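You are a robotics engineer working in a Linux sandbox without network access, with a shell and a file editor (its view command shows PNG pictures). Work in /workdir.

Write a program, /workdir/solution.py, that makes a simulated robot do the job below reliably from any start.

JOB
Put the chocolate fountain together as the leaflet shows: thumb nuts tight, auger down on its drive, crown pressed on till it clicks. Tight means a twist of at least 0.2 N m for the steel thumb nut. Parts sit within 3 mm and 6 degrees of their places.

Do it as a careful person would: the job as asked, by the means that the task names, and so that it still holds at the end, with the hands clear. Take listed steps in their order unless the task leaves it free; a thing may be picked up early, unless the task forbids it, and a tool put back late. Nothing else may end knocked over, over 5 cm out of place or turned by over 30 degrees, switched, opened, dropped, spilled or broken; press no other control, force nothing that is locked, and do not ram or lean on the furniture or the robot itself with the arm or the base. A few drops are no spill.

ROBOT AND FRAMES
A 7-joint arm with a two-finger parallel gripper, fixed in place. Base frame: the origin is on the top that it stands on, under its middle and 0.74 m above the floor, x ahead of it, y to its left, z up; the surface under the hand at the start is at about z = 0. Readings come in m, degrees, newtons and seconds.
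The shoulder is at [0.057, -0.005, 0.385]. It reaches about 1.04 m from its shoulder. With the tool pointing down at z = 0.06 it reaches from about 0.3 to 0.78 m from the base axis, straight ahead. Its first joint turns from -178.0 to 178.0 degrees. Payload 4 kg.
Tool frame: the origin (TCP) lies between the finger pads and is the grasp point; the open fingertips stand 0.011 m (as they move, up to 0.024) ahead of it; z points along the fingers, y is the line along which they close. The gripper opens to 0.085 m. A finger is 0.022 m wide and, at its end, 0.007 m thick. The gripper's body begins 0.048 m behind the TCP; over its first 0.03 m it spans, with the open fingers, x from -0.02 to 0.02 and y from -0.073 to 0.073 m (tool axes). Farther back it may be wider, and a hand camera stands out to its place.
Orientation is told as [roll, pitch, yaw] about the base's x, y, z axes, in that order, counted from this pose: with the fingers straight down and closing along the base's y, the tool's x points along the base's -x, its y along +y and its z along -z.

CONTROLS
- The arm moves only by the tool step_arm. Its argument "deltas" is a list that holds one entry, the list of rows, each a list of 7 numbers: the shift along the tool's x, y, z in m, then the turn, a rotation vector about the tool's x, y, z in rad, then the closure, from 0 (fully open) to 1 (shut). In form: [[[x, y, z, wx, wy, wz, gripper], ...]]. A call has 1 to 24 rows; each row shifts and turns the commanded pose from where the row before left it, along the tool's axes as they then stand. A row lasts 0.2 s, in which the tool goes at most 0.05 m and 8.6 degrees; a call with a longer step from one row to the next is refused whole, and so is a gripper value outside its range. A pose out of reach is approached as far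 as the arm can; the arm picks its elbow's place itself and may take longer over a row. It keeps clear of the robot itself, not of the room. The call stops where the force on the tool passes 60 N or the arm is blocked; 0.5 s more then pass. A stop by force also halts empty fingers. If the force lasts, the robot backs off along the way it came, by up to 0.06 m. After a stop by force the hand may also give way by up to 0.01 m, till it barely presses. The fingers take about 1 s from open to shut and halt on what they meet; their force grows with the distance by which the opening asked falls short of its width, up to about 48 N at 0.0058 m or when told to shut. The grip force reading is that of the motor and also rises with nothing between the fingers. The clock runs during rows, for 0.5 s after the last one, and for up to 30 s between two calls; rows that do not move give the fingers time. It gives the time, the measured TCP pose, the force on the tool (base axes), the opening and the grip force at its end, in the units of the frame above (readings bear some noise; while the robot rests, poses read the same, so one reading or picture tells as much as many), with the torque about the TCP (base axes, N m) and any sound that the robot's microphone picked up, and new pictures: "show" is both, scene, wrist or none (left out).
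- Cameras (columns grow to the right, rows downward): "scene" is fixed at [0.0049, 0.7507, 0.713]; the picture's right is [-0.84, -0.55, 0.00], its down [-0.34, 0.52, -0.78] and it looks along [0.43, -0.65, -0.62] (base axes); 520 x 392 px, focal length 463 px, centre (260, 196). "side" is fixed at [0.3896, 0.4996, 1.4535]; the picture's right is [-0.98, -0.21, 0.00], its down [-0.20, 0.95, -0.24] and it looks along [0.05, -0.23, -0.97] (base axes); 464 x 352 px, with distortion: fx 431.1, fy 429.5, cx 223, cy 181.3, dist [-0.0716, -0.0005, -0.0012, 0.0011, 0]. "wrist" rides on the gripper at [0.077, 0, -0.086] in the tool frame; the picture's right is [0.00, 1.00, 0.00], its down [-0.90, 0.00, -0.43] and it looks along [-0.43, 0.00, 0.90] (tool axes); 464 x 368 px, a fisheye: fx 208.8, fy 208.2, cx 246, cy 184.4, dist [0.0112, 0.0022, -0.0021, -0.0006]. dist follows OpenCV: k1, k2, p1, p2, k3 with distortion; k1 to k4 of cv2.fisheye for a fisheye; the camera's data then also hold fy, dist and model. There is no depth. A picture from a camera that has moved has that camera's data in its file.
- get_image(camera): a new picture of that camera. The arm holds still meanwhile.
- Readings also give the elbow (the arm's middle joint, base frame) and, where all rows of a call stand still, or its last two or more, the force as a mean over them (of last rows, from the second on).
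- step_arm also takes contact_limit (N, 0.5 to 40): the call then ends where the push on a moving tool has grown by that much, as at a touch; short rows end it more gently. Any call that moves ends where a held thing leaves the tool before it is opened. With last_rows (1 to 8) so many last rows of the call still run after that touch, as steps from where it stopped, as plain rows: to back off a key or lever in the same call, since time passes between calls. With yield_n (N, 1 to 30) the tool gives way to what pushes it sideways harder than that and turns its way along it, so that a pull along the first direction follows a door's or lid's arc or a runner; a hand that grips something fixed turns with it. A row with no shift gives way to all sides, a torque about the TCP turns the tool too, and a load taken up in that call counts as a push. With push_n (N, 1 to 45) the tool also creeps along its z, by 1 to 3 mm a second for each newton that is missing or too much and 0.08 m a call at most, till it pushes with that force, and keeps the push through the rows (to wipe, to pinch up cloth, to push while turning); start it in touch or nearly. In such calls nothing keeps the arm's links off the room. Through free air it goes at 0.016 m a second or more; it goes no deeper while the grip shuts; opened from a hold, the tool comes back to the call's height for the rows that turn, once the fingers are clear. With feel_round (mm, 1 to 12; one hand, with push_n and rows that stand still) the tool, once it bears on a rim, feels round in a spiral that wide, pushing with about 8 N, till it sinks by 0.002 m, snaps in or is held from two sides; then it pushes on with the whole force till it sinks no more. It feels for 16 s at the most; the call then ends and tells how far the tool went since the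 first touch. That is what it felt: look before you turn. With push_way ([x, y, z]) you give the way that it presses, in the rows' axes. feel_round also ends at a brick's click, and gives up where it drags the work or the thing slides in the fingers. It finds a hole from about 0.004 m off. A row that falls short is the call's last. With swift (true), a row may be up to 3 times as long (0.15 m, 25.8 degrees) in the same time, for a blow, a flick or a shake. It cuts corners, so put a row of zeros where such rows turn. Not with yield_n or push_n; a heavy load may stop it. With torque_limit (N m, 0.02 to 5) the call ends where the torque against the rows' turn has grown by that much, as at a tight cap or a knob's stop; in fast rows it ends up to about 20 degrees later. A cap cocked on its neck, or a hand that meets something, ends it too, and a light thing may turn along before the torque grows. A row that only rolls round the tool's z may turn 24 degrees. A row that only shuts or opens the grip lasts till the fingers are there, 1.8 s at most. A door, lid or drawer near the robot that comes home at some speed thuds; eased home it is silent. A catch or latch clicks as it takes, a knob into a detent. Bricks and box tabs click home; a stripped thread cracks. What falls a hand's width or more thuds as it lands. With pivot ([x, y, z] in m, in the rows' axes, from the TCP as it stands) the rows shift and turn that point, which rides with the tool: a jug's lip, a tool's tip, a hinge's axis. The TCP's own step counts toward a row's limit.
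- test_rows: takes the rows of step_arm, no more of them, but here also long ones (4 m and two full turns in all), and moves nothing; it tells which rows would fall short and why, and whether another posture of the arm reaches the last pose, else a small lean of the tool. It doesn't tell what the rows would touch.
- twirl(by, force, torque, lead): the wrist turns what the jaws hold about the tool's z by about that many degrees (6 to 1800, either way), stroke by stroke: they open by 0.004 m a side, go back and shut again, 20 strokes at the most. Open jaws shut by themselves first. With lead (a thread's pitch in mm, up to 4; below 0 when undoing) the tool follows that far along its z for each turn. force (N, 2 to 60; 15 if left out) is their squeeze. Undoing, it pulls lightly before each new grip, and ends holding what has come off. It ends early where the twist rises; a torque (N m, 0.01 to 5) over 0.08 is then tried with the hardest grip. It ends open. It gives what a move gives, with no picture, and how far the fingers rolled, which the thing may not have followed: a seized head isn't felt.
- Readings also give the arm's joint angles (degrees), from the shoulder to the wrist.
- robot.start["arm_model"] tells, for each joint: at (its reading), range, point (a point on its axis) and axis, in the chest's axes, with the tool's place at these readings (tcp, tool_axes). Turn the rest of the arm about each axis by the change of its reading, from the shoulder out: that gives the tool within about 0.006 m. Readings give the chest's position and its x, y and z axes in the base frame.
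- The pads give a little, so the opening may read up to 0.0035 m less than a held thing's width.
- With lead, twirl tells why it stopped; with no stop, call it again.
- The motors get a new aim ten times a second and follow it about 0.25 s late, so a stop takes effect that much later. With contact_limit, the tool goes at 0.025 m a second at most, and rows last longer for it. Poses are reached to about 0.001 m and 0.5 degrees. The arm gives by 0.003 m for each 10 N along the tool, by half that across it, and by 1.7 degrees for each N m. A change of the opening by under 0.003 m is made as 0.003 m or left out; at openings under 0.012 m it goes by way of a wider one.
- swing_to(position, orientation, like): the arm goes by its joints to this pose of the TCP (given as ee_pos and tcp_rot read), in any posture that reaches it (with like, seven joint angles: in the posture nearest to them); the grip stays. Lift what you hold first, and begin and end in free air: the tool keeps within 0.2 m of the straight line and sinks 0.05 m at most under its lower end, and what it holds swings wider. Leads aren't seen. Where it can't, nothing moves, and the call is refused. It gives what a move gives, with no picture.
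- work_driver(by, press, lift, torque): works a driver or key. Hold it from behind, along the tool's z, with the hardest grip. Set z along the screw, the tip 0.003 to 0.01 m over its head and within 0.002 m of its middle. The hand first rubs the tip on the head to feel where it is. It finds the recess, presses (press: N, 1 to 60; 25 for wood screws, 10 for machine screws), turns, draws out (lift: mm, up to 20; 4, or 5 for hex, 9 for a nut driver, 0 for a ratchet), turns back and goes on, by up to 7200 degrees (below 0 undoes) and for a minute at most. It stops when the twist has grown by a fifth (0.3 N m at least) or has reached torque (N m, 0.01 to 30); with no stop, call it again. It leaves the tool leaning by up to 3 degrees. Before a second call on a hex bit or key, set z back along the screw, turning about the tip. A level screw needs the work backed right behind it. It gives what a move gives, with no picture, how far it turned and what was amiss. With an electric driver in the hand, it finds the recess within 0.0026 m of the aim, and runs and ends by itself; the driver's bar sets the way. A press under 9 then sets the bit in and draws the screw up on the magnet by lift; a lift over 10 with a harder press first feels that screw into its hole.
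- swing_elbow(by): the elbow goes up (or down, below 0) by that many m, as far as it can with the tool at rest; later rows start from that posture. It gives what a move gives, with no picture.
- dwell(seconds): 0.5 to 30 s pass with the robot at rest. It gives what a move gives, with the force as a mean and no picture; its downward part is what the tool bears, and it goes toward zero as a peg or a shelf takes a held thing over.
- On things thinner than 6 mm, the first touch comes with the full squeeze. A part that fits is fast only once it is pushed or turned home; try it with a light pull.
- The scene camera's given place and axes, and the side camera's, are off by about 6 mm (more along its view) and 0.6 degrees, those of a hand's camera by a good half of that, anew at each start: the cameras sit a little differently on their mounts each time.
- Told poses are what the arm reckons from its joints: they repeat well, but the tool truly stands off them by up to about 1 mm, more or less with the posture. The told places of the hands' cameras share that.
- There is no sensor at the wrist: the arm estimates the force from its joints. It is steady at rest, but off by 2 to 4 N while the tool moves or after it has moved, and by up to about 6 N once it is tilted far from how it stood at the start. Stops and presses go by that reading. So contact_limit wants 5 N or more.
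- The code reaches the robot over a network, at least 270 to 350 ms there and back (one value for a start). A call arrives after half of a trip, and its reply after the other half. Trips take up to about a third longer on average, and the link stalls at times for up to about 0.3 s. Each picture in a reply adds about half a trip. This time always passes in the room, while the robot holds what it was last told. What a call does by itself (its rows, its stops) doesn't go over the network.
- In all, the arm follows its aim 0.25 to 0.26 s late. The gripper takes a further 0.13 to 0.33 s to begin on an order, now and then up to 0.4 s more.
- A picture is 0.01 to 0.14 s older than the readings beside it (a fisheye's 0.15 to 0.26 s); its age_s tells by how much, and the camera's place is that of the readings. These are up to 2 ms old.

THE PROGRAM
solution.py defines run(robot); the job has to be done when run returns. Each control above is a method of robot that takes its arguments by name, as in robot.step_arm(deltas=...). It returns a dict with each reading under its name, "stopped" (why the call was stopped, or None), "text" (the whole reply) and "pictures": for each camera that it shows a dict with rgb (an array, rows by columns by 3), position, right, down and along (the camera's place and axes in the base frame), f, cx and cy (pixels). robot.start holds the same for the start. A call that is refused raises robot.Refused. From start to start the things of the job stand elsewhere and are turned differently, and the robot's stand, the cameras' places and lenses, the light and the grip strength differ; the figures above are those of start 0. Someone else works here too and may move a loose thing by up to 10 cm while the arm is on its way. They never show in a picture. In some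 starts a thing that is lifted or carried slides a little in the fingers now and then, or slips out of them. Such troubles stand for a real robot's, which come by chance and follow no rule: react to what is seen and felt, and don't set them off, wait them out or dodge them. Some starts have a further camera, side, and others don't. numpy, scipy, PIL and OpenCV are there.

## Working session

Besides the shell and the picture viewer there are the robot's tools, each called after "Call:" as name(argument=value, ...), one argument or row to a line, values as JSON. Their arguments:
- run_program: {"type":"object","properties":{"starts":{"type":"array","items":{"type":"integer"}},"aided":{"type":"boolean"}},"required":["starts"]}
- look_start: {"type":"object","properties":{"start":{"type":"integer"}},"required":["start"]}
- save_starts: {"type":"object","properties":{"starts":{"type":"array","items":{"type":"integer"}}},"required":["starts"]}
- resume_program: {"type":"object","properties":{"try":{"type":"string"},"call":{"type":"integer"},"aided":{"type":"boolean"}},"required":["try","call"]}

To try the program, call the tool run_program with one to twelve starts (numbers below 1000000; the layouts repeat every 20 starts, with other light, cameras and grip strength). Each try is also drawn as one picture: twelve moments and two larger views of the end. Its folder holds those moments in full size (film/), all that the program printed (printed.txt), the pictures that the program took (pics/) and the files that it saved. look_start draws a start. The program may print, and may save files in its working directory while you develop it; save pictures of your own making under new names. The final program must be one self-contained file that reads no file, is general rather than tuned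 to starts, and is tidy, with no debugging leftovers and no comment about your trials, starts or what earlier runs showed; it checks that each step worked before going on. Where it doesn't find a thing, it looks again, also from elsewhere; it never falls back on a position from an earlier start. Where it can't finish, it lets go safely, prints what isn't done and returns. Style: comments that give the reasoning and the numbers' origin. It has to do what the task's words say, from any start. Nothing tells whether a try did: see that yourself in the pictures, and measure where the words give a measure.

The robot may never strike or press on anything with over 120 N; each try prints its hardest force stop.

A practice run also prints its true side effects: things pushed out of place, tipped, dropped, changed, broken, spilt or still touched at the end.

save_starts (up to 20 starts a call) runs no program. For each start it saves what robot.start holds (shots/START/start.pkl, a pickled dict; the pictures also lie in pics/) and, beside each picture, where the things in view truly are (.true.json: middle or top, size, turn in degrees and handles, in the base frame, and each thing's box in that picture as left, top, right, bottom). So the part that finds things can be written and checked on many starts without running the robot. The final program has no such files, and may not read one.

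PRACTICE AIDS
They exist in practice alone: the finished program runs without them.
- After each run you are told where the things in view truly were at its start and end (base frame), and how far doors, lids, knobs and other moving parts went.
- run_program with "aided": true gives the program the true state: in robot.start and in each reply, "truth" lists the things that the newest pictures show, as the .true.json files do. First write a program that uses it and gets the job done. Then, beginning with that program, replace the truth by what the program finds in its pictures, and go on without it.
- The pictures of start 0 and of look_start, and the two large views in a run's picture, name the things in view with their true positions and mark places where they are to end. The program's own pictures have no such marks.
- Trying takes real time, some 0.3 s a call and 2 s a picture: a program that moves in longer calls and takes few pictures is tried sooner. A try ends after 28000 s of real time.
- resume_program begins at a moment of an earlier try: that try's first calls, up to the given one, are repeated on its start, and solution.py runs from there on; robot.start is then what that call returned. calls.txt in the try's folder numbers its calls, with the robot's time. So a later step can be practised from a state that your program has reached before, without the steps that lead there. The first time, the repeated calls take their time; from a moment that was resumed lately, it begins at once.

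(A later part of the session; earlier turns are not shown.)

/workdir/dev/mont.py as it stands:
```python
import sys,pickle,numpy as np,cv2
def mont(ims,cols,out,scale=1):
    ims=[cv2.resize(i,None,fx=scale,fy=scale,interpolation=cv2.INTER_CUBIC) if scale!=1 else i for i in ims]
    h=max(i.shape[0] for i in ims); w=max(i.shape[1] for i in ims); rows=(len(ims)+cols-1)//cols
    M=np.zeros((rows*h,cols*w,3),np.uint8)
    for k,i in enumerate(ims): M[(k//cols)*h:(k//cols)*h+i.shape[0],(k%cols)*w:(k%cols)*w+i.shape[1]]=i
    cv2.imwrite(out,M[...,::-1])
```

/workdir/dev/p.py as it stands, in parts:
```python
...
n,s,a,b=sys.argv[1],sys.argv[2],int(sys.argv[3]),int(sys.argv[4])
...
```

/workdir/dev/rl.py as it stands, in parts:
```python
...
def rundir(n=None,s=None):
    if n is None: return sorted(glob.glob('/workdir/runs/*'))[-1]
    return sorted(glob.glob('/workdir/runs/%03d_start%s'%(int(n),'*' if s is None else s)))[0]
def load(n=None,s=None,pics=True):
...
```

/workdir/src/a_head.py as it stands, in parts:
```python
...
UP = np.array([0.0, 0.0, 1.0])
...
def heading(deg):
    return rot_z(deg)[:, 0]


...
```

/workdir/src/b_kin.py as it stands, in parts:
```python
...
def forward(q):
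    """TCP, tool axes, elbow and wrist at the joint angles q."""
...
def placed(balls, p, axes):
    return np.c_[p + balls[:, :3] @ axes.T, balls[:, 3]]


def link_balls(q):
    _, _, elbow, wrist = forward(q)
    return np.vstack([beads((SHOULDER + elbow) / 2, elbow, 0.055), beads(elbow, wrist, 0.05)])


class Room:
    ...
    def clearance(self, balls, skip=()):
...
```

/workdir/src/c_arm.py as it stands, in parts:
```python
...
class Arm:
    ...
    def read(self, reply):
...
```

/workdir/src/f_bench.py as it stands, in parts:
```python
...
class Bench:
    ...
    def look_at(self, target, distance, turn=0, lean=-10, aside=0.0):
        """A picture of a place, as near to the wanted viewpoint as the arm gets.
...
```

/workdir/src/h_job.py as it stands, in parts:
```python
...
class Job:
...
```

```bash
cd /workdir && cat src/h_job.py; cat dev/hook.py dev/r.py dev/rl.py dev/vx.py dev/p.py dev/tt.py dev/m3.py dev/plan1.py
```

```text
# ---------------------------------------------------------------------------- the job

# The leaflet's order.  Heights of a part's foot: in the finished fountain, where it meets the rim
# of its mate, where it is surely past that rim, and where it may rest when it is first set down.
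Seat = namedtuple('Seat', 'home rim past rest')
SEATS = {
    'seal': Seat(0.060, 0.080, 0.078, 0.077),
    'column': Seat(0.072, 0.093, 0.083, 0.076),
    'nut 1': Seat(0.0755, 0.093, 0.086, 0.086),
    'nut 2': Seat(0.0755, 0.093, 0.086, 0.086),
    'auger': Seat(0.068, 0.242, 0.232, 0.081),
    'large': Seat(0.100, 0.2175, 0.208, 0.104),
    'sleeve 1': Seat(0.142, 0.242, 0.233, 0.146),
    'middle': Seat(0.143, 0.2175, 0.208, 0.147),
    'sleeve 2': Seat(0.185, 0.242, 0.233, 0.189),
    'small': Seat(0.186, 0.2175, 0.208, 0.190),
    'crown': Seat(0.232, 0.242, 0.238, 0.237),
}
AUGER_TOP = 0.268
PITCH = 0.00125
NUT_LOOSE, NUT_SHUT = 0.036, 0.018      # openings between strokes and during them


class Job:
    def __init__(self, robot):
        self.arm = Arm(robot, Room())
        self.bench = Bench(self.arm)
        self.hand = Hand(self.bench)
        self.done = []
        self.correction = np.zeros(3)   # where the column was felt, from the base's middle

    def prepare(self):
        self.bench.survey()
        self.bench.look_closely()
        self.measure_base()

    def measure_base(self):
        bench = self.bench
        bench.measure_base(bare='column' not in self.done)
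        for name in self.done:
            bench.note(name, Pose(self.home(name), bench.things['bowl'].axes, 1))

    def home(self, name):
        bowl = self.bench.things['bowl']
        side = {'nut 1': 1, 'nut 2': -1}.get(name, 0)
        return at(bowl.foot + side * STUD / 1000 * bowl.axes[:, 0], SEATS[name].home)

    def strokes(self, name, lean):
        """The arcs round a stud on which the hand, leaning outward, clears the column."""
        stud, found = self.home(name), []
        outward = bearing(stud - self.bench.things['bowl'].foot)
        free = max(60, lean + 38)           # either way; this leaves 4 mm to the column
        for span in (90, 45):               # multiples of the 45 degrees between the nut's flats
            for first in np.linspace(span - free, free, 5):
                sides = [outward + first - span * share for share in (0, 0.5, 1)]
                poses = [grip_pose(GRIPS['nut'], stud, side, lean) for side in sides]
                cost = 2.5 * (90 - span) + 0.5 * max(abs(first), abs(first - span))
                found.append((cost, [raised(poses[0], 0.06)] + poses, (sides[0], span, lean)))
        return found

    def ways_home(self, name, lean):
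        """The ways in which the hand can come down with a part on its home."""
        if kind(name) == 'nut':
            return self.strokes(name, lean)
        seat, across = SEATS[name], bearing(self.bench.things['bowl'].axes[:, 1])
        top = AUGER_TOP if 'auger' in self.done else seat.rim
        skip = {'seal': ('bowl',), 'auger': ('column',), 'crown': ('column', 'auger')}
        return self.hand.options(name, self.home(name), lean,
                                 (across, across + 180) if name == 'column' else ALL_SIDES,
                                 top + 0.03 - seat.home,
                                 min(GRIPS[kind(name)].width + 0.016, WIDEST), skip.get(name, ()))

    def base_shift(self, view):
        """How the base lies off its noted place as seen from here, where the arm's own error
        differs from that in the pictures in which the base was measured."""
        bowl = self.bench.things['bowl']
        seen = fit([view], SHAPES['bowl'], bowl.foot, UPRIGHT, (1.5, 1.5, 0, 0, 0, 0))
        DBG('base',fm(1000*(seen.foot-bowl.foot)[:2]),'%.2f'%seen.score)
        if seen.score < 0.2:
            raise Trouble('the base is not where it was')
        return seen.foot - bowl.foot

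    def place(self, name):
        """Fetch a part, start it on its mate, lower it till it bears and let go."""
        hand, seat = self.hand, SEATS[name]
        hand.take(name, lambda lean: self.ways_home(name, lean))
        self.arm.go_to_best(self.ways_home(name, hand.lean))
        view = self.bench.look()
        hand.check_hold(view)
        in_bowl = kind(name) in ('seal', 'column', 'nut')
        aim = self.home(name) + (self.base_shift(view) if in_bowl else self.correction)
        yaw = bearing(self.bench.things['bowl'].axes[:, 0]) if name == 'column' else None
        aim = hand.enter(aim, seat.rim, seat.past, yaw)
        if not in_bowl and name != 'auger':
            self.correction = (self.correction + aim - self.home(name)) / 2
        hand.set_down(aim, seat.rest - seat.home)
        hand.let_go()
        hand.withdraw()

    def seen_home(self, name, views, height):
        """A part's pose at about this height on its mate, or None if it does not show there."""
        shape, bowl = SHAPES['tip' if name == 'auger' else kind(name)], self.bench.things['bowl']
        pose = fit(views, shape, at(self.home(name), height), bowl.axes,
                   (1.5, 1.5, 4, 0, 0, name == 'column'))
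        DBG('seen',name,fm(1000*(pose.foot-self.home(name))),'%.2f'%pose.score)
        return pose if pose.score > 0.2 else None

    def height(self, name):
        """How far above its home a part stands, by two pictures from where the hand has left it."""
        arm, bench = self.arm, self.bench
        views = [bench.look()]
        arm.shift(0.03 * UP + 0.05 * arm.aim[1][:, 1])
        pose = self.seen_home(name, views + [bench.look()], bench.things[name].foot[2])
        if not pose:
            raise Trouble('it is not to be seen in its place')
        bench.note(name, pose)
        return pose.foot[2] - SEATS[name].home

    def press_home(self, name, opening, face, is_home):
        """Press on a part's face with the fingertips astride the shaft, harder and harder.

        is_home is asked after each push, with the height that is left.
        """
        arm = self.arm
        end = self.home(name) + self.correction + (face + fingertip(opening)) * UP
        arm.jaws(opening)
        (_, pose), _ = arm.go_to_best([(0, [(end + h * UP, hand_axes(side, 0)) for h in (0.05, 0)],
                                       None) for side in ALL_SIDES])
        arm.move(raised(pose, 0.022), step=0.005, contact_limit=SLIDE)
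        arm.move(raised(pose, -0.005), step=0.002, contact_limit=TOUCH)
        pressed = False
        for force in (14, 20, 26, 32, 38, 45):
            arm.press(force)
            DBG('press',force,'%.1f'%(1000*(arm.p[2]-end[2])),fm(arm.force),arm.gap,arm.snapped)
            pressed = is_home(arm.p[2] - end[2])
            if pressed:
                break
        arm.move(raised(pose, 0.06), step=0.012)
        arm.jaws(0.05)      # out of the camera's way
        if not pressed:
            raise Trouble('it does not go home')

    def takes_twist(self, foot):
        """Twist the nut on by 6 degrees and see how much torque goes when the jaws open, twice.

        The reading scatters by 0.08 N m; the jaws pass on about 0.5 before they ride over the
        nut's corners, so they cannot harm the thread.
        """
        arm, turn = self.arm, rot_z(-6)
        for _ in range(2):
            p, axes = arm.aim
            arm.move((p, axes, NUT_SHUT), (foot + turn @ (p - foot), turn @ axes))
            arm.rest()
            loaded = arm.torque[2]
            gap=arm.gap
            arm.jaws(NUT_LOOSE)
            arm.rest()
            DBG('twist','%.2f'%(loaded-arm.torque[2]),gap)
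            if loaded - arm.torque[2] < 0.28:
                return False
        return True

    def measure_nut(self, name, views):
        foot = self.bench.things[name].foot
        pose = fit(views, SHAPES['nut'], foot, UPRIGHT, (1.5, 1.5, 2, 0, 0, 0))
        DBG('nut',fm(1000*(pose.foot-foot)),'z %.1f'%(1000*pose.foot[2]),'%.2f'%pose.score,fm(self.arm.force))
        if pose.score < 0.25:
            raise Trouble('it is not on its stud')
        self.bench.note(name, pose)

    def screw(self, name):
        """Turn a nut down its stud, stroke by stroke, till it takes a twist."""
        arm, bench = self.arm, self.bench
        arm.jaws(NUT_LOOSE)
        _, (first, span, lean) = arm.go_to_best(
            [(cost + lean, poses, stroke) for lean in GRIPS['nut'].leans
             for cost, poses, stroke in self.strokes(name, lean)])

        def hand_at(turned):
            foot = bench.things[name].foot - turned / 360 * PITCH * UP
            return grip_pose(GRIPS['nut'], foot, first - turned, lean)

        def arc(start, end):
            return [hand_at(a) for a in np.linspace(start, end, int(abs(end - start) / 8.3) + 2)[1:]]

        if arm.move(hand_at(0), step=0.005, contact_limit=SLIDE):
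            raise Trouble('the jaws do not get round it')
        back = []
        for stroke in range(12 * 360 // span):          # the thread has six and a half turns
            arm.move(*back, hand_at(0), (*hand_at(0), NUT_SHUT), turn=8.5)
            views = [bench.look()] if stroke % 6 == 0 else []
            stopped = arm.move(*arc(0, span), turn=8.5, torque_limit=0.4)
            turned = wrap(first - bearing(np.cross(UP, arm.aim[1][:, 1])))
            if stopped: DBG('stop',stroke,'%.0f'%turned)
            if stopped and turned < span - 12 and self.takes_twist(bench.things[name].foot):
                break
            if views and not stopped:
                self.measure_nut(name, views + [bench.look()])
            else:
                z = max(bench.things[name].foot[2] - turned / 360 * PITCH, SEATS[name].home)
                bench.note(name, Pose(at(bench.things[name].foot, z), UPRIGHT, 1))
            turned = wrap(first - bearing(np.cross(UP, arm.aim[1][:, 1])))
            back = [(*arm.aim, NUT_LOOSE), *arc(turned, 0)]
        else:
            raise Trouble('it does not get tight')
        arm.move(*arc(turned + 12, 0), turn=8.5)
        views = [bench.look()]
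        arm.move(*arc(0, span), turn=8.5)
        self.measure_nut(name, views + [bench.look()])
        self.hand.withdraw()
        if bench.things[name].foot[2] > SEATS[name].home + 0.002:
            raise Trouble('it is tight before it is down')

    def seat_auger(self):
        """Its socket slips onto the square drive unless the corners meet: then it is turned on."""
        arm, grip = self.arm, GRIPS['auger']
        for _ in range(4):
            if self.height('auger') < 0.004:        # on top of the drive it stands 9 mm high
                return
            foot = at(self.home('auger'), self.bench.things['auger'].foot[2])
            turns = [[grip_pose(grip, foot, side + a, 0) for a in (0, 20, 40)] for side in ALL_SIDES]
            (_, *turn), _ = arm.go_to_best([(0, [raised(t[0], 0.05), *t], None) for t in turns])
            if not arm.move(turn[0], step=0.005, contact_limit=SLIDE):
                arm.move((*turn[0], 0), *turn[1:], (*turn[-1], grip.width + 0.016))
            self.hand.withdraw()
        raise Trouble('it is not down on its drive')

    def fasten(self, name):
        """Do what a part needs once it sits on its mate, and see that it is home."""
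        if kind(name) == 'nut':
            return self.screw(name)
        if name == 'auger':
            return self.seat_auger()
        if name == 'seal':          # a push fit on the drive, down to the bowl's floor
            self.press_home(name, 0.016, 0.008, lambda left: left < 0.0007)
        if name == 'crown':
            self.press_home(name, 0.021, 0.014, lambda left: self.arm.snapped)
        if name in ('seal', 'crown'):
            self.bench.note(name, Pose(self.home(name), UPRIGHT, 1))
        if self.height(name) > 0.004:
            raise Trouble('it is not down in its place')

    def free_hand(self):
        """After a failed step: set down what is held, and draw the open hand back."""
        arm, hand = self.arm, self.hand
        arm.aim = (arm.p, arm.axes)
        if hand.holds():
            try:
                hand.put_back()
            except Trouble as trouble:
                print(f'while putting it back: {trouble}')
                arm.aim = (arm.p, arm.axes)
        if hand.name:
            hand.let_go()
        else:
            arm.jaws(min(arm.gap + 0.012, WIDEST))
        hand.withdraw()

    def locate(self, name):
        """Find a part after a failed step; true if it sits on its mate."""
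        bench, seat = self.bench, SEATS[name]
        last = bench.things[name].foot if name in bench.things else bench.board[0]
        if apart(last, bench.things['bowl'].foot) < 0.1:
            self.measure_base()
            home = self.home(name)
            side = bearing(home - bench.things['bowl'].foot) - bearing(-home)
            views = [bench.look_at(home, 0.18, wrap(side) * (kind(name) == 'nut') + turn)
                     for turn in (40, -40)]
            pose = self.seen_home(name, views, (seat.home + seat.rest) / 2)
            if pose and pose.foot[2] < seat.rest + 0.002:
                bench.note(name, pose)
                return True
        bench.find_again(name, last)
        return False

    def fit_part(self, name):
        placed = False
        for tries_left in (3, 2, 1, 0):
            try:
                if name == 'auger' and not placed:
                    self.measure_base()     # tightening the nuts may have shifted it
                if not placed:
                    self.arm.snapped = False
                    self.place(name)
                self.fasten(name)
                self.done.append(name)
                return
            except Trouble as trouble:
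                print(f'{name}: {trouble}')
                DBG('TROUBLE',trouble)
                if not tries_left:
                    raise
                self.free_hand()
                if not isinstance(trouble, Lost):
                    self.measure_base()
                placed = self.locate(name)


def run(robot):
    job = Job(robot)
    try:
        job.prepare()
        for name in SEATS:
            job.fit_part(name)
    except Trouble as trouble:
        print(f'Stopped: {trouble}.  Not fitted:',
              ', '.join(name for name in SEATS if name not in job.done))
        try:
            job.free_hand()
        except Trouble as trouble:
            print(f'The hand could not draw back: {trouble}')
    else:
        print('The fountain is put together.')
# ---- dev hook
import pickle, time
class Rec:
    def __init__(s,robot):
        s._r=robot; s.start=robot.start; s.Refused=robot.Refused; s.log=[]; s.n=0; s.tag=''; s.truth={}
        s._note('start',{},robot.start)
    def _note(s,name,kw,o):
        if o.get('truth') is not None: s.last_truth=o['truth']
        d={k:v for k,v in o.items() if k not in('pictures',)}
        d['pictures']={c:dict({k:v for k,v in p.items() if k!='rgb'},png=cv2.imencode('.png',p['rgb'])[1]) for c,p in (o.get('pictures') or {}).items()}
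        with open('log.pkl','ab') as f: pickle.dump((s.n,name,kw,d,s.tag),f)
    def __getattr__(s,name):
        def call(**kw):
            o=getattr(s._r,name)(**kw); s.n+=1; s._note(name,kw,o); return o
        return call
def brief(o):
    t=[l for l in o['text'].split('\n') if not l.startswith(('chest','elbow','joint','clock','ee_pos','tcp_rot','ft_','finger','gripper','mean'))]
    return f"t{o['clock']} p{o['ee_pos']} r{o['tcp_rot']} F{o['ft_force']} M{o['ft_torque']} gap{o['finger_gap']} gf{o['gripper_force']} {' | '.join(t)[:260]}"


def fm(a): return '['+' '.join('%.1f'%x for x in np.ravel(a))+']'
R=[None]
def DBG(*a):
    with open('dbg.txt','a') as f: print(R[0].n,*a,file=f)
_run=run; _fit=Job.fit_part
def _fit2(self,name):
    R[0].tag=name; DBG('==',name,self.arm.reply['clock']); b=self.bench
    with open('state.pkl','ab') as f: pickle.dump((R[0].n,name,{k:tuple(v) for k,v in b.things.items()},b.mount,b.room.rings,b.room.blocks,b.board,list(self.done),self.correction),f)
    _fit(self,name)
Job.fit_part=_fit2
def run(robot):
    R[0]=Rec(robot); _run(R[0])
import pickle,glob,cv2,numpy as np,os
def rundir(n=None,s=None):
    if n is None: return sorted(glob.glob('/workdir/runs/*'))[-1]
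    return sorted(glob.glob('/workdir/runs/%03d_start%s'%(int(n),'*' if s is None else s)))[0]
def load(n=None,s=None,pics=True):
    out=[]
    with open(rundir(n,s)+'/log.pkl','rb') as f:
        while True:
            try: e=pickle.load(f)
            except EOFError: break
            if pics:
                for p in e[3]['pictures'].values(): p['rgb']=cv2.imdecode(p.pop('png'),1)
            out.append(e)
    return out
def shots(n=None,s=None):
    out=[];last=None
    for e in load(n,s):
        if 'ee_pos' in e[3]: last=e[3]
        for c,p in e[3]['pictures'].items(): out.append(dict(n=e[0],tag=e[4],pic=p,o=e[3],cam=c,r=last))
    return out
import sys,glob,pickle,json,os; sys.path.insert(0,'/workdir/dev')
for f in sorted(glob.glob('/workdir/src/*.py')): exec(compile(open(f).read(),f,'exec'))
from rl import shots,load
from mont import mont
NAMES={'shaft seal':'seal','fountain column':'column','fountain auger':'auger','large fountain tier':'large','middle fountain tier':'middle','small fountain tier':'small','spacer sleeve':'sleeve','fountain crown':'crown','steel thumb nut':'nut','chocolate fountain base':'bowl','fountain leaflet':'leaflet','fountain tray':'tray','fountain parts board':'board'}
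def pose_of(r): return np.array(r['ee_pos']),Rotation.from_euler('xyz',r['tcp_rot'],degrees=True).as_matrix()@FINGERS_DOWN
def view_of(s,mount=np.zeros(6)):
    v=View(s['pic'],*pose_of(s['r']),min(s['r']['finger_gap'],0.085),mount); v.tag=s['tag']; v.n=s['n']; v.r=s['r']
    v.truth=[dict(t,k=NAMES[t['name']],foot=at(t['centre'],t['foot_top_z'][0])) for t in (s['o'].get('truth') or []) if t['name'] in NAMES]
    return v
def wrist(n,s): return [x for x in shots(n,s) if x['cam']=='wrist']
def crop(v,pt,half,scale,wires=(),text=''):
    c=v.pixels(np.array(pt)); M=np.array([[scale,0,half*scale-scale*c[0]],[0,scale,half*scale-scale*c[1]]])
    im=cv2.warpAffine(np.clip(v.rgb,0,255).astype(np.uint8),M,(int(2*half*scale),)*2,flags=cv2.INTER_CUBIC)
    for P,col in wires:
        for u in v.pixels(P)@M[:,:2].T+M[:,2]: cv2.circle(im,(int(round(u[0]*16)),int(round(u[1]*16))),14,col,-1,cv2.LINE_AA,4)
    cv2.putText(im,text,(3,14),0,0.45,(255,255,0),1); return im
def drawn(v,wire,body,P):
    W=P.foot+wire[:,:3]@P.axes.T
    return W[v.shows(W)&unhidden(wire,body,(v.origin-P.foot)@P.axes)]
def drawn(v,shape,P):
    W=P.foot+shape.wire((v.origin-P.foot)@P.axes)[:,:3]@P.axes.T
    return W[v.shows(W)]
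MOUNTS=pickle.load(open('/workdir/dev/mounts2.pkl','rb'))
def fm(a): return '['+' '.join('%5.1f'%x for x in np.ravel(a))+']'
def tilt_of(axes): return np.degrees(np.arccos(np.clip(axes[2,2],-1,1)))
import sys; sys.path.insert(0,'/workdir/dev')
from rl import *
n,s,a,b=sys.argv[1],sys.argv[2],int(sys.argv[3]),int(sys.argv[4])
for e in load(n,s,False):
    if a<=e[0]<=b:
        o=e[3]; kw=e[2]
        if 'ee_pos' not in o: print(e[0],e[1]); continue
        t=[l for l in o['text'].split('\n') if not l.startswith(('chest','elbow','joint','clock','ee_pos','tcp_rot','ft_','finger','gripper','mean','truth'))]
        k={x:v for x,v in kw.items() if x not in('deltas','position','orientation','like','push_way')}
        print(e[0],e[1][:5],len(kw['deltas'][0]) if 'deltas' in kw else '',k or '',f"t{o['clock']} p{o['ee_pos']} r{o['tcp_rot']} F{o['ft_force']} M{o['ft_torque']} g{o['finger_gap']} {o['gripper_force']}",(' | '.join(t))[:int(sys.argv[5]) if len(sys.argv)>5 else 60])
import sys; sys.path.insert(0,'/workdir/dev')
from rl import *
# tt.py run start a b substr : truth of things
n,s,a,b=sys.argv[1],sys.argv[2],int(sys.argv[3]),int(sys.argv[4]); last=None
for e in load(n,s,False):
    if a<=e[0]<=b and e[3].get('truth'):
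        l=' ; '.join(f"{t['name'][-9:]} {t['centre']} y{t['yaw']} z{t['foot_top_z']}"+''.join(f' {k}={t[k]}' for k in t if k in('tilt','tilted','lean')) for t in e[3]['truth'] if any(k in t['name'] for k in sys.argv[5].split(',')))
        if l!=last: print(e[0],l)
        last=l
import sys; sys.path.insert(0,'/workdir/dev')
from rl import *; from mont import mont
# m3.py run start 'n,n,n-m' [cols] [crop] [scale]
n,s=sys.argv[1],sys.argv[2]; N=[]
for t in sys.argv[3].split(','):
    a=t.split('-'); N+=range(int(a[0]),int(a[-1])+1)
S=[x for x in shots(n,s) if x['n'] in N]
c=[int(v) for v in sys.argv[5].split(',')] if len(sys.argv)>5 else [126,90,366,310]
sc=float(sys.argv[6]) if len(sys.argv)>6 else 1.6
ims=[]
for x in S:
    im=x['pic']['rgb']
    im=cv2.resize(im[c[1]:c[3],c[0]:c[2]],None,fx=sc,fy=sc,interpolation=cv2.INTER_CUBIC) if x['cam']=='wrist' else im.copy()
    cv2.putText(im,f"{x['n']} {x['tag']}",(4,16),0,0.6,(255,255,0),2); ims.append(im)
mont(ims,int(sys.argv[4]) if len(sys.argv)>4 else 4,'/workdir/v/a.png')
print(len(S))
exec(open('/workdir/dev/vx.py').read())
def DBG(*a): pass
def truth(s):
    T={}
    for f in glob.glob(f'/workdir/shots/{s}/pics/*.true.json'):
        d=json.load(open(f)); d=d['things'] if isinstance(d,dict) else d
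        for t in d:
            if t['name'] in NAMES: T[(NAMES[t['name']],tuple(t['centre']))]=t
    return T
class Fake:
    def __init__(s,n): s.start=pickle.load(open(f'/workdir/shots/{n}/start.pkl','rb')); s.start.setdefault('stopped',None); s.start.setdefault('text','')
def setup(s):
    j=Job(Fake(s)); b=j.bench; cnt={}
    for (k,c),t in truth(s).items():
        if k in('nut','sleeve'): cnt[k]=cnt.get(k,0)+1; n=f'{k} {cnt[k]}'
        else: n=k
        if k in SHAPES and not t['tilt']: b.note(n,Pose(at(c,t['foot_top_z'][0]),rot_z(t['yaw']),1))
        if k=='leaflet': b.room.rings['leaflet']=[(*(np.array(c)+rot_z(t['yaw'])@[x,y,0])[:2],0,.03,0,.285-abs(y)*2.4) for x in np.linspace(-.2,.2,9) for y in(-.08,-.04,0,.04,.08)]
    m=np.mean([b.things[n].foot for n in b.things if kind(n) in('sleeve','crown','seal')],0); b.board=(at(m,.02),UPRIGHT,np.array([.2,.2]))
    return j
if __name__=='__main__':
  import time
  for s in map(int,sys.argv[1:]):
    j=setup(s); b=j.bench; out=[]; t0=time.time()
    for name in SEATS:
        if name in b.things:
            try:
                cost,qs,poses,lean=j.hand.plan(name,lambda lean:j.ways_home(name,lean))
                pl=j.arm.choose(j.ways_home(name,lean),qs[0]); j.arm.q=pl[1][0]
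                out.append(f'{name[:3]}:{lean}/{cost:.0f}/{pl[0]:.0f}'+(f'/s{pl[3][1]}' if kind(name)=='nut' else ''))
            except Trouble as e: out.append(name.upper()+':FAIL')
        else: out.append(name+':none')
        j.done.append(name); b.note(name,Pose(j.home(name),b.things['bowl'].axes,1))
    print(s,' '.join(out),'%.0fs'%(time.time()-t0),flush=True)
```

```bash
cd /workdir && python3 dev/p.py 20 42 0 10 200; cat runs/020_start42/printed.txt; echo; cat runs/020_start53/printed.txt; tail -30 runs/020_start53/dbg.txt
```

```text
0 start   t0.0 p[0.108, 0.4682, 0.3094] r[0.0, 0.0, 0.1] F[0.0, 0.0, 0.0] M[0.0, 0.0, 0.0] g0.0853 0.1 
1 step_ 4  t1.7 p[0.1079, 0.468, 0.4209] r[0.1, 0.0, 0.0] F[0.8, 0.0, -1.6] M[-0.05, -0.15, -0.07] g0.0853 0.1 
2 step_ 1  t3.0 p[0.1078, 0.468, 0.42] r[0.0, 0.0, 0.0] F[0.8, 0.0, -1.6] M[-0.04, -0.14, -0.06] g0.0853 0.0 
3 step_ 4  t4.5 p[0.1078, 0.4676, 0.4803] r[0.1, 0.0, 0.1] F[-0.5, 1.5, -2.0] M[-0.43, -0.35, 0.06] g0.0853 0.0 
Stopped: found no free way for the arm.  Not fitted: seal, column, nut 1, nut 2, auger, large, sleeve 1, middle, sleeve 2, small, crown

nut 2: it is not on its stud
Stopped: found no free way for the arm.  Not fitted: nut 2, auger, large, sleeve 1, middle, sleeve 2, small, crown
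90 == nut 1 195.0
102 hold nut 1 [0.1 -0.2 -0.4] 0.2 tilt 0.5 s 0.63/0.50
102 base [0.4 -0.1] 0.47
104 hold nut 1 [-0.1 0.4 0.5] 0.4 tilt 1.8 s 0.53/0.50
106 enter nut 1 [0.0 0.0] stop 83.6 [1.9 -0.4 2.5]
107 down nut 1 stop 8.1 [2.3 -0.2 0.1]
118 nut [-0.5 -0.0 -0.2] z 83.4 0.69 [-0.5 -2.4 -0.1]
132 nut [0.0 -0.0 -0.4] z 81.4 0.66 [0.2 -2.4 0.0]
146 nut [-0.1 0.2 -0.2] z 79.6 0.62 [2.3 -4.2 -0.6]
160 nut [-0.1 -0.2 -0.4] z 77.6 0.61 [-1.2 -2.5 -0.1]
173 stop 24 48
177 twist 0.15 0.0264
179 stop 25 0
183 twist 0.12 0.0256
185 stop 26 2
189 twist 0.26 0.026
191 stop 27 3
195 twist 0.36 0.0256
199 twist 0.43 0.0264
203 nut [-0.2 0.2 0.1] z 76.0 0.53 [-0.6 -1.0 -1.2]
204 == nut 2 488.7
219 hold nut 2 [0.3 2.7 -1.2] 2.7 tilt 10.1 s 0.30/0.45
219 base [0.2 -0.3] 0.43
221 hold nut 2 [0.4 -2.1 -12.3] 2.1 tilt 5.2 s 0.40/0.45
223 enter nut 2 [0.0 0.0] stop 82.5 [0.7 -0.3 -1.9]
224 down nut 2 stop -2.5 [2.7 -1.6 1.1]
234 nut [0.6 0.1 0.0] z 73.0 0.13 [3.1 1.3 2.2]
234 TROUBLE it is not on its stud
242 base moved [0.2 0.5] turn 0.1 0.42
248 base moved [0.2 -0.0] turn 0.0 0.42
```

```bash
cd /workdir && for s in 0 1 2 3 4 5 6 7 8 9 10 11 12 13 14 15 16 17 18 19; do python3 - <<E
import pickle
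d=pickle.load(open('shots/$s/start.pkl','rb'))
print($s,d['ee_pos'],d['tcp_rot'],d['joint angles'],list(d['pictures']))
E
done
```

```text
0 [0.5476, 0.0294, 0.3434] [0.0, 0.0, -0.1] [-31.0, 42.4, -65.6, 81.0, 38.5, 80.8, 145.3] ['scene', 'wrist', 'side']
1 [0.5396, 0.067, 0.3257] [0.1, -0.1, 0.0] [-24.2, 39.1, -56.8, 84.2, 33.2, 74.6, 144.5] ['scene', 'wrist', 'side']
2 [0.3868, 0.3653, 0.3018] [0.0, 0.0, 0.0] [43.1, 30.1, -7.7, 86.3, 4.3, 63.9, 128.3] ['scene', 'wrist', 'side']
3 [0.3506, 0.3667, 0.3736] [0.0, 0.0, 0.0] [46.9, 23.6, -6.8, 82.9, 2.8, 73.7, 126.1] ['scene', 'wrist', 'side']
4 [0.3298, 0.3081, 0.3143] [0.0, 0.0, 0.0] [43.0, 19.5, -7.4, 100.9, 2.9, 59.7, 128.5] ['scene', 'wrist', 'side']
5 [0.4873, 0.2406, 0.3571] [0.1, 0.1, 0.0] [15.4, 28.8, -22.3, 79.8, 10.8, 73.6, 141.7] ['scene', 'wrist', 'side']
6 [0.343, 0.3064, 0.3663] [0.0, 0.0, 0.0] [43.5, 17.2, -4.7, 93.6, 1.5, 69.3, 131.4] ['scene', 'wrist', 'side']
7 [0.5215, -0.1948, 0.2958] [0.0, -0.1, 0.0] [-3.2, 33.4, 32.4, 85.9, -18.8, 66.1, -141.1] ['scene', 'wrist', 'side']
8 [0.4054, 0.362, 0.3321] [0.0, 0.0, 0.0] [40.0, 29.8, -10.0, 81.0, 5.3, 69.6, 129.4] ['scene', 'wrist', 'side']
9 [0.3039, -0.3648, 0.293] [0.0, 0.0, 0.0] [-54.5, 24.1, 2.7, 97.9, -1.3, 58.0, -122.3] ['scene', 'wrist', 'side']
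10 [0.5121, -0.1838, 0.3658] [0.0, 0.0, 0.1] [2.8, 29.4, 41.1, 80.9, -19.4, 76.8, -141.0] ['scene', 'wrist', 'side']
11 [0.2445, 0.3449, 0.3335] [0.0, 0.0, 0.0] [58.2, 15.8, -4.4, 102.1, 1.3, 62.2, 116.9] ['scene', 'wrist', 'side']
12 [0.2208, 0.4204, 0.3331] [0.1, 0.0, -0.1] [65.6, 23.0, -4.6, 91.5, 1.9, 65.4, 109.2] ['scene', 'wrist', 'side']
13 [0.4287, 0.1666, 0.3688] [0.0, 0.0, 0.0] [-6.3, 20.1, -41.6, 94.6, 14.0, 70.6, 141.7] ['scene', 'wrist', 'side']
14 [0.5992, -0.0334, 0.2674] [0.0, 0.0, 0.0] [22.5, 44.4, 49.1, 79.8, -34.0, 71.1, -150.6] ['scene', 'wrist', 'side']
15 [0.4659, 0.2798, 0.3742] [0.0, -0.3, 0.3] [26.1, 27.3, -13.7, 77.5, 6.6, 75.7, 140.4] ['scene', 'wrist', 'side']
16 [0.4498, 0.0934, 0.3767] [0.0, 0.0, 0.1] [-21.3, 20.7, -47.6, 94.1, 15.8, 72.3, 150.7] ['scene', 'wrist', 'side']
17 [0.3812, 0.2711, 0.2928] [0.0, -0.1, 0.0] [30.8, 22.7, -12.6, 101.0, 5.9, 56.9, 134.2] ['scene', 'wrist', 'side']
18 [0.2754, 0.3664, 0.3717] [0.0, 0.0, 0.0] [55.6, 18.0, -5.1, 91.5, 1.7, 70.6, 119.0] ['scene', 'wrist', 'side']
19 [0.2459, -0.3729, 0.37] [0.0, 0.0, 0.0] [-60.5, 16.7, 4.3, 93.5, -1.3, 69.9, -115.0] ['scene', 'wrist', 'side']
```

```bash
cd /workdir && python3 - <<E
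import sys; sys.path.insert(0,'dev')
from rl import *
import pickle
for s in (40,42,43,44,45,46,47,48,50,51,52,53):
    with open(rundir(20,s)+'/log.pkl','rb') as f: e=pickle.load(f)
    d=e[3]; d0=pickle.load(open(f'shots/{s%20}/start.pkl','rb'))
    T=[(t['name'][-6:],t['centre'],t['yaw']) for t in d['truth'] if 'base' in t['name'] or 'board' in t['name']]
    import json,glob
    T0=set()
    for f in glob.glob(f'shots/{s%20}/pics/*.true.json'):
        x=json.load(open(f)); x=x['things'] if isinstance(x,dict) else x
        T0|={(t['name'][-6:],tuple(t['centre']),t['yaw']) for t in x if 'base' in t['name']}
    print(s,d['ee_pos'],d0['ee_pos'],list(d['pictures']),T,T0)
E
```

```text
40 [0.4837, 0.2478, 0.3476] [0.5476, 0.0294, 0.3434] ['scene', 'wrist', 'side'] [('n base', [0.485, -0.026, 0.047], 127.0), (' board', [0.244, 0.258, 0.01], 108.0)] {('n base', (0.485, -0.026, 0.047), 127.0)}
42 [0.108, 0.4682, 0.3094] [0.3868, 0.3653, 0.3018] ['scene', 'wrist', 'side'] [('n base', [0.379, 0.115, 0.047], 46.0), (' board', [0.155, 0.349, 0.01], 131.0)] {('n base', (0.379, 0.115, 0.047), 46.0)}
43 [0.5386, 0.0695, 0.3651] [0.3506, 0.3667, 0.3736] ['scene', 'wrist', 'side'] [('n base', [0.483, 0.181, 0.047], 137.0)] {('n base', (0.483, 0.181, 0.047), 137.0)}
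44 [0.1842, 0.4215, 0.3546] [0.3298, 0.3081, 0.3143] ['scene', 'wrist', 'side'] [('n base', [0.544, 0.123, 0.047], 99.0), (' board', [0.246, 0.32, 0.01], 146.0)] {('n base', (0.544, 0.123, 0.047), 99.0)}
45 [0.4524, 0.2773, 0.3029] [0.4873, 0.2406, 0.3571] ['scene', 'wrist', 'side'] [('n base', [0.471, 0.09, 0.047], -121.0), (' board', [0.259, 0.294, 0.01], 128.0)] {('n base', (0.471, 0.09, 0.047), -121.0)}
46 [0.5222, 0.1512, 0.3414] [0.343, 0.3064, 0.3663] ['scene', 'wrist', 'side'] [('n base', [0.458, 0.157, 0.047], 33.0)] {('n base', (0.458, 0.157, 0.047), 33.0)}
47 [0.4602, 0.0009, 0.377] [0.5215, -0.1948, 0.2958] ['scene', 'wrist', 'side'] [('n base', [0.572, 0.135, 0.047], -39.0)] {('n base', (0.572, 0.135, 0.047), -39.0)}
48 [0.4278, 0.3349, 0.3399] [0.4054, 0.362, 0.3321] ['scene', 'wrist', 'side'] [('n base', [0.462, 0.135, 0.047], 113.0), (' board', [0.208, 0.337, 0.01], 127.0)] {('n base', (0.462, 0.135, 0.047), 113.0)}
50 [0.3829, 0.3533, 0.37] [0.5121, -0.1838, 0.3658] ['scene', 'wrist', 'side'] [('n base', [0.418, -0.123, 0.047], -3.0), (' board', [0.326, 0.205, 0.01], 88.0)] {('n base', (0.419, -0.123, 0.047), -3.0)}
51 [0.4541, 0.2992, 0.3322] [0.2445, 0.3449, 0.3335] ['scene', 'wrist', 'side'] [('n base', [0.43, 0.344, 0.047], 9.0)] {('n base', (0.43, 0.345, 0.047), 9.0)}
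52 [0.1945, 0.5071, 0.2895] [0.2208, 0.4204, 0.3331] ['scene', 'wrist', 'side'] [('n base', [0.425, 0.347, 0.047], 113.0), (' board', [0.112, 0.369, 0.01], -179.0)] {('n base', (0.425, 0.347, 0.047), 113.0)}
53 [0.5218, -0.1521, 0.296] [0.4287, 0.1666, 0.3688] ['scene', 'wrist', 'side'] [('n base', [0.405, 0.106, 0.047], 143.0)] {('n base', (0.405, 0.106, 0.047), 143.0)}
```

```bash
cd /workdir && cat > dev/e11.py <<'E'
exec(open('/workdir/dev/vx.py').read())
def DBG(*a): pass
L=load(20,42,False)
class Fake:
    def __init__(s,d): s.start=d
j=Job(Fake(L[1][3])); arm=j.arm; b=j.bench
b.room.blocks['unknown']=np.array([[*UP,0.27]])
def travel(pose,q):
    print('from',arm.q,'to',q.round(0),pose[0])
    balls=arm.balls()
    for s in np.linspace(arm.q,q,12):
        h=placed(balls,*forward(s)[:2]); print(forward(s)[0].round(3),'%.3f %.3f'%(b.room.clearance(h),b.room.clearance(link_balls(s))), '%.3f'%b.room.clearance(link_balls(s),('unknown',)))
    raise SystemExit
arm.travel=travel
b.look_at(0.5*heading(45),0.6,lean=-5)
E
python3 dev/e11.py; python3 dev/p.py 20 53 214 260 150
```

```text
from [78.9 22.6 -8.  75.7  3.1 81.9 93.4] to [136. -19.  57. 102.  20.  83. 144.] [0.23906635 0.23906635 0.47000173]
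[0.108 0.468 0.42 ] 0.139 0.027 0.027
[0.116 0.451 0.437] 0.155 0.015 0.015
[0.125 0.432 0.455] 0.152 0.007 0.007
[0.135 0.412 0.472] 0.131 0.003 0.003
[0.146 0.391 0.487] 0.114 0.004 0.004
[0.158 0.369 0.499] 0.101 0.010 0.010
[0.171 0.347 0.508] 0.096 0.023 0.023
[0.185 0.326 0.512] 0.095 0.039 0.039
[0.199 0.304 0.51 ] 0.097 0.060 0.060
[0.212 0.285 0.503] 0.105 0.085 0.085
[0.225 0.266 0.491] 0.115 0.094 0.094
[0.235 0.25  0.474] 0.129 0.090 0.090
214 get_image
215 step_ 4  t505.9 p[0.2402, 0.3916, 0.1083] r[-0.2, -43.9, 135.2] F[1.8, 0.7, -0.8] M[-0.04, 0.27, 0.06] g0.0248 38.0 stops so far: 1, the hardest at 60 N
216 swing   t510.4 p[0.1665, 0.181, 0.1802] r[-10.3, -27.5, -118.4] F[2.2, 0.4, -1.9] M[-0.24, 0.21, -0.3] g0.0248 38.7 stops so far: 1, the hardest at 60 N
217 swing   t514.6 p[0.3518, 0.1435, 0.3137] r[0.1, -44.2, -29.0] F[0.6, -1.6, -2.2] M[0.03, -0.18, 0.01] g0.0248 38.5 stops so far: 1, the hardest at 60 N
218 step_ 5  t517.2 p[0.3521, 0.1444, 0.1637] r[0.1, -44.2, -29.0] F[1.4, -0.4, -0.6] M[0.14, 0.02, -0.15] g0.0248 38.3 stops so far: 1, the hardest at 60 N
219 get_image
220 step_ 8 {'contact_limit': 12} t520.4 p[0.3477, 0.1451, 0.1286] r[0.5, -54.0, -29.2] F[0.4, -1.2, -0.4] M[0.27, 0.01, -0.01] g0.0248 39.5 stops so far: 1, the hardest at 60 N
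221 get_image
222 step_ 3 {'contact_limit': 12} t522.6 p[0.3431, 0.1482, 0.1367] r[0.4, -59.3, -29.1] F[1.1, -0.4, -2.1] M[-0.07, -0.2, -0.25] g0.0248 38.3 stops so far: 1, the hardest at 60 N
223 step_ 9 {'contact_limit': 7} t525.2 p[0.343, 0.1474, 0.1199] r[0.4, -59.3, -29.1] F[0.7, -0.3, -1.9] M[-0.17, -0.21, -0.1] g0.0248 38.6 stops so far: 1, the hardest at 60 N
224 step_ 9 {'contact_limit': 7} t527.7 p[0.3437, 0.148, 0.1104] r[0.5, -59.3, -29.2] F[2.7, -1.6, 1.1] M[0.1, -0.11, 0.03] g0.0248 38.9 stops so far: 1, the hardest at 60 N | stopped in row 8: the force on the tool changed by as much as was asked; the commanded pose now lies on the row
225 step_ 1  t529.2 p[0.3427, 0.148, 0.1103] r[0.4, -59.3, -29.2] F[1.8, -1.2, 0.2] M[0.04, -0.11, 0.02] g0.042 0.1 stops so far: 1, the hardest at 60 N
226 step_ 6  t531.2 p[0.3202, 0.16, 0.1559] r[0.5, -59.2, -29.2] F[-0.2, 0.7, -0.2] M[-0.05, -0.14, -0.08] g0.042 0.1 stops so far: 1, the hardest at 60 N
227 step_ 1  t532.8 p[0.3203, 0.1602, 0.1558] r[0.5, -59.3, -29.2] F[-0.1, 0.5, 0.0] M[-0.02, -0.11, -0.07] g0.036 0.0 stops so far: 1, the hardest at 60 N
228 step_ 3  t535.2 p[0.32, 0.1608, 0.2549] r[0.5, -59.3, -29.2] F[0.6, -1.6, -0.9] M[-0.03, -0.17, 0.02] g0.036 0.0 stops so far: 1, the hardest at 60 N
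229 swing   t537.3 p[0.3517, 0.1437, 0.1631] r[-0.1, -44.0, -28.6] F[1.2, -1.6, 0.2] M[0.15, 0.1, 0.1] g0.036 0.0 stops so far: 1, the hardest at 60 N
230 step_ 13 {'contact_limit': 12} t540.9 p[0.353, 0.1443, 0.1002] r[-0.1, -43.9, -28.6] F[0.2, -1.6, -0.5] M[0.1, -0.21, -0.02] g0.036 0.0 stops so far: 1, the hardest at 60 N
231 step_ 2  t542.7 p[0.3532, 0.1447, 0.1009] r[0.0, -43.9, -28.6] F[1.1, -0.9, 1.9] M[0.04, -0.21, -0.11] g0.018 0.3 stops so far: 1, the hardest at 60 N
232 get_image
233 step_ 11 {'torque_limit': 0.4} t546.3 p[0.371, 0.1502, 0.1012] r[-0.2, -43.9, -118.7] F[3.1, 1.3, 2.2] M[-0.46, 0.21, -0.22] g0.018 0.2 stops so far: 1, the hardest at 60 N
234 get_image
235 step_ 1  t548.4 p[0.3705, 0.1497, 0.101] r[-0.2, -43.9, -118.7] F[4.0, -0.5, 0.1] M[-0.32, 0.42, -0.42] g0.03 0.0 stops so far: 1, the hardest at 60 N
236 step_ 5  t550.2 p[0.3809, 0.1681, 0.1526] r[-0.1, -43.8, -118.7] F[2.8, 1.1, -1.8] M[-0.38, 0.17, -0.25] g0.03 0.0 stops so far: 1, the hardest at 60 N
237 step_ 5  t552.2 p[0.3797, 0.1681, 0.3026] r[-0.2, -43.7, -118.6] F[3.6, 1.7, -1.2] M[-0.6, 0.24, -0.41] g0.03 0.1 stops so far: 1, the hardest at 60 N
238 swing   t561.2 p[0.4122, 0.1922, 0.2564] r[0.2, 29.0, 84.8] F[0.1, 1.4, -1.7] M[-0.4, -0.12, -0.16] g0.03 0.0 stops so far: 1, the hardest at 60 N
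239 get_image
240 swing   t566.9 p[0.7726, 0.1817, 0.3302] r[8.7, 50.8, -158.9] F[-1.1, -1.0, 0.4] M[0.07, -0.36, -0.19] g0.03 0.1 stops so far: 1, the hardest at 60 N
241 swing   t571.8 p[0.4531, 0.0371, 0.2563] r[0.1, 29.0, -55.3] F[2.0, -0.6, 0.4] M[-0.02, 0.22, -0.05] g0.03 0.0 stops so far: 1, the hardest at 60 N
242 get_image
243 swing   t578.3 p[0.7706, 0.1847, 0.3285] r[7.7, 50.6, -159.5] F[-0.4, -1.7, 0.6] M[0.28, 0.05, 0.01] g0.03 0.1 stops so far: 1, the hardest at 60 N
244 swing   t583.1 p[0.4124, 0.193, 0.2563] r[-0.2, 28.9, 85.0] F[2.5, 0.3, -1.2] M[-0.24, 0.18, -0.35] g0.03 0.0 stops so far: 1, the hardest at 60 N
245 get_image
246 swing   t588.7 p[0.7715, 0.184, 0.3304] r[9.1, 50.6, -158.0] F[-1.4, -1.9, 0.1] M[0.05, -0.3, 0.14] g0.03 0.1 stops so far: 1, the hardest at 60 N
247 swing   t593.6 p[0.4535, 0.0375, 0.2561] r[-0.1, 28.8, -55.2] F[0.7, -0.4, -0.4] M[0.16, 0.08, -0.11] g0.03 0.1 stops so far: 1, the hardest at 60 N
248 get_image
249 step_ 1  t598.2 p[0.4536, 0.0379, 0.256] r[-0.1, 28.8, -55.2] F[0.4, -0.3, -0.8] M[0.19, 0.06, -0.12] g0.042 0.0 stops so far: 1, the hardest at 60 N
250 step_ 5  t600.0 p[0.4612, 0.0249, 0.3125] r[-0.1, 28.7, -55.2] F[1.7, 0.4, -0.1] M[-0.17, 0.2, 0.22] g0.042 0.0 stops so far: 1, the hardest at 60 N
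```

```bash
cd /workdir && python3 dev/p.py 20 53 0 214 260 | grep -v "^[0-9]* get_image" | grep -n "60 N" | head -2; python3 dev/p.py 20 53 18 40 10 | cut -c1-170; head -20 runs/020_start53/dbg.txt
```

```text
44:61 step_ 8 {'push_n': 38} t148.2 p[0.4044, 0.1065, 0.0923] r[-0.2, -0.1, -44.9] F[-0.9, -1.0, 1.4] M[-0.14, -0.08, -0.18] g0.0156 0.0 stops so far: 1, the hardest at 60 N | stopped in row 8: the force on the tool passed its limit at 60 N (the readings are from after the stop); the commanded pose is now the measured one
45:62 step_ 5  t150.1 p[0.4044, 0.1069, 0.1524] r[-0.1, -0.2, -44.9] F[1.2, -2.2, -1.0] M[0.09, 0.07, -0.09] g0.0156 0.0 stops so far: 1, the hardest at 60 N
18 swing   t58.9 p[0.2404, 0.2715, 0.1454] r[0.1, 2.1, -1.8] F[0.5, -0.4, -0.1] M[0.04, 0.02, -0.08] g0.0852 0.0 
19 get_image
20 swing   t63.3 p[0.2532, 0.448, 0.1466] r[-0.2, -9.9, -22.0] F[0.0, -1.8, -0.6] M[0.19, -0.06, -0.29] g0.0852 0.1 
21 get_image
22 swing   t74.8 p[0.1509, 0.309, 0.1754] r[0.1, 2.9, 138.1] F[-0.1, -0.2, -1.1] M[-0.01, -0.12, -0.16] g0.0852 0.1 
23 step_ 1  t75.9 p[0.1507, 0.3091, 0.1449] r[0.2, 3.0, 138.2] F[0.8, -0.3, -0.3] M[-0.02, 0.08, -0.17] g0.0852 0.0 
24 get_image
25 swing   t79.3 p[0.2538, 0.4583, 0.1384] r[0.0, 15.1, 138.0] F[0.4, -1.1, -0.6] M[0.23, 0.02, -0.24] g0.0852 0.1 
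26 get_image
27 swing   t84.7 p[0.4094, 0.1535, 0.17] r[0.0, 17.0, 84.8] F[1.5, 0.5, -1.4] M[-0.02, 0.38, -0.21] g0.0852 0.0 
28 get_image
29 swing   t89.5 p[0.6473, 0.148, 0.21] r[6.0, 34.7, -161.9] F[-1.5, -1.9, 0.1] M[0.15, -0.24, 0.05] g0.0852 0.1 
30 swing   t93.9 p[0.4318, 0.0686, 0.1697] r[0.1, 17.2, -55.2] F[0.5, -1.0, -1.0] M[0.1, -0.09, -0.2] g0.0852 0.0 
31 get_image
32 step_ 1  t97.6 p[0.4321, 0.0688, 0.1699] r[0.1, 17.2, -55.2] F[0.5, -1.1, -0.7] M[0.1, -0.11, -0.22] g0.0504 0.0 
33 swing   t101.3 p[0.3008, 0.3598, 0.1371] r[-0.3, 0.3, -0.2] F[1.9, -0.7, -1.1] M[-0.09, 0.46, -0.2] g0.0504 0.0 
34 step_ 1  t102.5 p[0.3011, 0.3593, 0.1064] r[-0.1, -0.1, -0.2] F[0.9, 0.0, -0.9] M[-0.09, 0.04, -0.25] g0.0504 0.0 
35 get_image
36 step_ 1  t104.1 p[0.3005, 0.359, 0.0867] r[0.0, -0.1, -0.2] F[0.4, -0.6, -0.5] M[-0.01, -0.15, -0.19] g0.0504 0.1 
37 step_ 9 {'contact_limit': 10} t106.7 p[0.3008, 0.3594, 0.0466] r[0.0, -0.1, -0.2] F[0.9, -0.9, -1.3] M[-0.12, 0.03, -0.07] g0.0504 0.1 
38 get_image
39 step_ 1  t109.0 p[0.3009, 0.3594, 0.0474] r[0.0, -0.1, -0.2] F[1.1, -0.8, -1.2] M[-0.12, 0.05, -0.08] g0.0252 37.5 
40 get_image
31 base moved [-1.4 -0.2] turn -36.8 0.49
31 == seal 93.9
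45 hold seal [-0.5 -0.4 -0.5] 0.6 tilt 1.3 s 0.50/0.50
45 base [-0.1 0.1] 0.53
47 hold seal [0.3 -0.5 -1.5] 0.6 tilt 3.0 s 0.50/0.50
49 enter seal [0.0 0.0] stop 75.5 [-0.7 -0.2 3.4]
50 down seal stop 10.1 [1.6 0.9 -3.0]
57 press 14 7.2 [-2.5 -1.3 13.9] 0.0156 False
58 press 20 7.2 [-3.3 -1.5 19.3] 0.016 False
59 press 26 7.1 [-4.2 -1.8 24.4] 0.016 False
60 press 32 7.0 [-5.4 -2.0 32.0] 0.0164 False
61 press 38 0.3 [-0.9 -1.0 1.4] 0.0156 False
66 seen seal [0.2 0.6 -0.2] 0.49
66 == column 153.4
80 hold column [0.0 0.0 -0.9] 3.6 tilt 0.1 s 0.49/0.48
80 base [-0.1 0.3] 0.49
82 hold column [0.4 -0.4 0.0] 0.8 tilt 0.2 s 0.42/0.48
84 enter column [0.0 0.0] stop 78.4 [1.7 0.3 -3.3]
85 down column stop 0.7 [1.3 0.6 -3.2]
90 seen column [0.9 0.7 -2.1] 0.39
```

```bash
cd /workdir && for s in 40 43 44 45 46 47 48 50 51 52; do echo "-- $s: $(grep press runs/020_start$s/dbg.txt | awk '{printf "%s:%s ",$3,$4}')"; cat runs/020_start$s/printed.txt | cut -c1-110 | head -6; done
```

```text
-- 40: 14:3.3 20:0.1 
large: the part slipped out of the fingers
small: it is not down in its place
Stopped: the small is not to be found.  Not fitted: small, crown
-- 43: 14:3.6 20:0.1 
nut 1: it does not get tight
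nut 2: it is not on its stud
Stopped: the nut is not to be found.  Not fitted: nut 2, auger, large, sleeve 1, middle, sleeve 2, small, crow
-- 44: 14:-0.1 
nut 1: the part slipped out of the fingers
nut 1: not where it was, looking again
nut 1: not where it was, looking again
nut 1: not where it was, looking again
nut 1: could not get the jaws round it
nut 1: not where it was, looking again
-- 45: 14:1.3 20:-0.1 14:-0.0 20:-0.4 26:-1.3 
large: it is not to be seen in its place
The fountain is put together.
-- 46: 14:3.0 20:0.2 
small: it is not down in its place
Stopped: the small is not to be found.  Not fitted: small, crown
-- 47: 14:4.7 20:0.0 
nut 2: it does not get tight
small: it is not down in its place
Stopped: the small is not to be found.  Not fitted: small, crown
-- 48: 14:3.1 20:0.5 
small: it is not down in its place
small: it is not down in its place
Stopped: the small is not to be found.  Not fitted: small, crown
-- 50: 14:5.5 20:0.1 
nut 2: the part slipped out of the fingers
nut 2: not where it was, looking again
nut 2: not where it was, looking again
nut 2: not where it was, looking again
nut 2: could not get the jaws round it
nut 2: not where it was, looking again
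-- 51: 14:4.8 20:0.2 
nut 2: not where it was, looking again
small: it is not down in its place
Stopped: the small is not to be found.  Not fitted: small, crown
-- 52: 14:4.6 20:2.3 26:0.1 
nut 1: not where it was, looking again
small: it is not down in its place
Stopped: the small is not to be found.  Not fitted: small, crown
```

```bash
cd /workdir && for s in 51 52; do echo "-- $s"; grep "==" runs/020_start$s/dbg.txt | head -5 | tr '\n' ' '; echo; python3 dev/tt.py 20 $s 0 330 nut | awk -F';' '{print}' | cut -c1-170 | awk 'NR<=400' > /tmp/t.txt; python3 - <<E
import sys; sys.path.insert(0,'dev')
from rl import *
seen=[]
for e in load(20,$s,False):
    for t in e[3].get('truth') or []:
        if 'nut' in t['name'] and t['centre'][2]<0.04:
            k=tuple(round(x,3) for x in t['centre'][:2])
            if all(abs(k[0]-a)+abs(k[1]-b)>0.003 for a,b in seen): seen.append(k); print(e[0],k,t['tilt'])
E
done
```

```text
-- 51
29 == seal 76.2 61 == column 127.2 83 == nut 1 164.2 180 == nut 2 442.6 299 == auger 772.7 
0 (0.15, 0.438) 0
0 (0.07, 0.442) 0
184 (0.072, 0.439) 0
185 (0.101, 0.39) 0
-- 52
29 == seal 80.6 62 == column 136.0 85 == nut 1 177.0 217 == nut 2 548.5 336 == auger 882.6 
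0 (0.12, 0.47) 0
0 (0.04, 0.468) 0
92 (0.105, 0.425) 0
```

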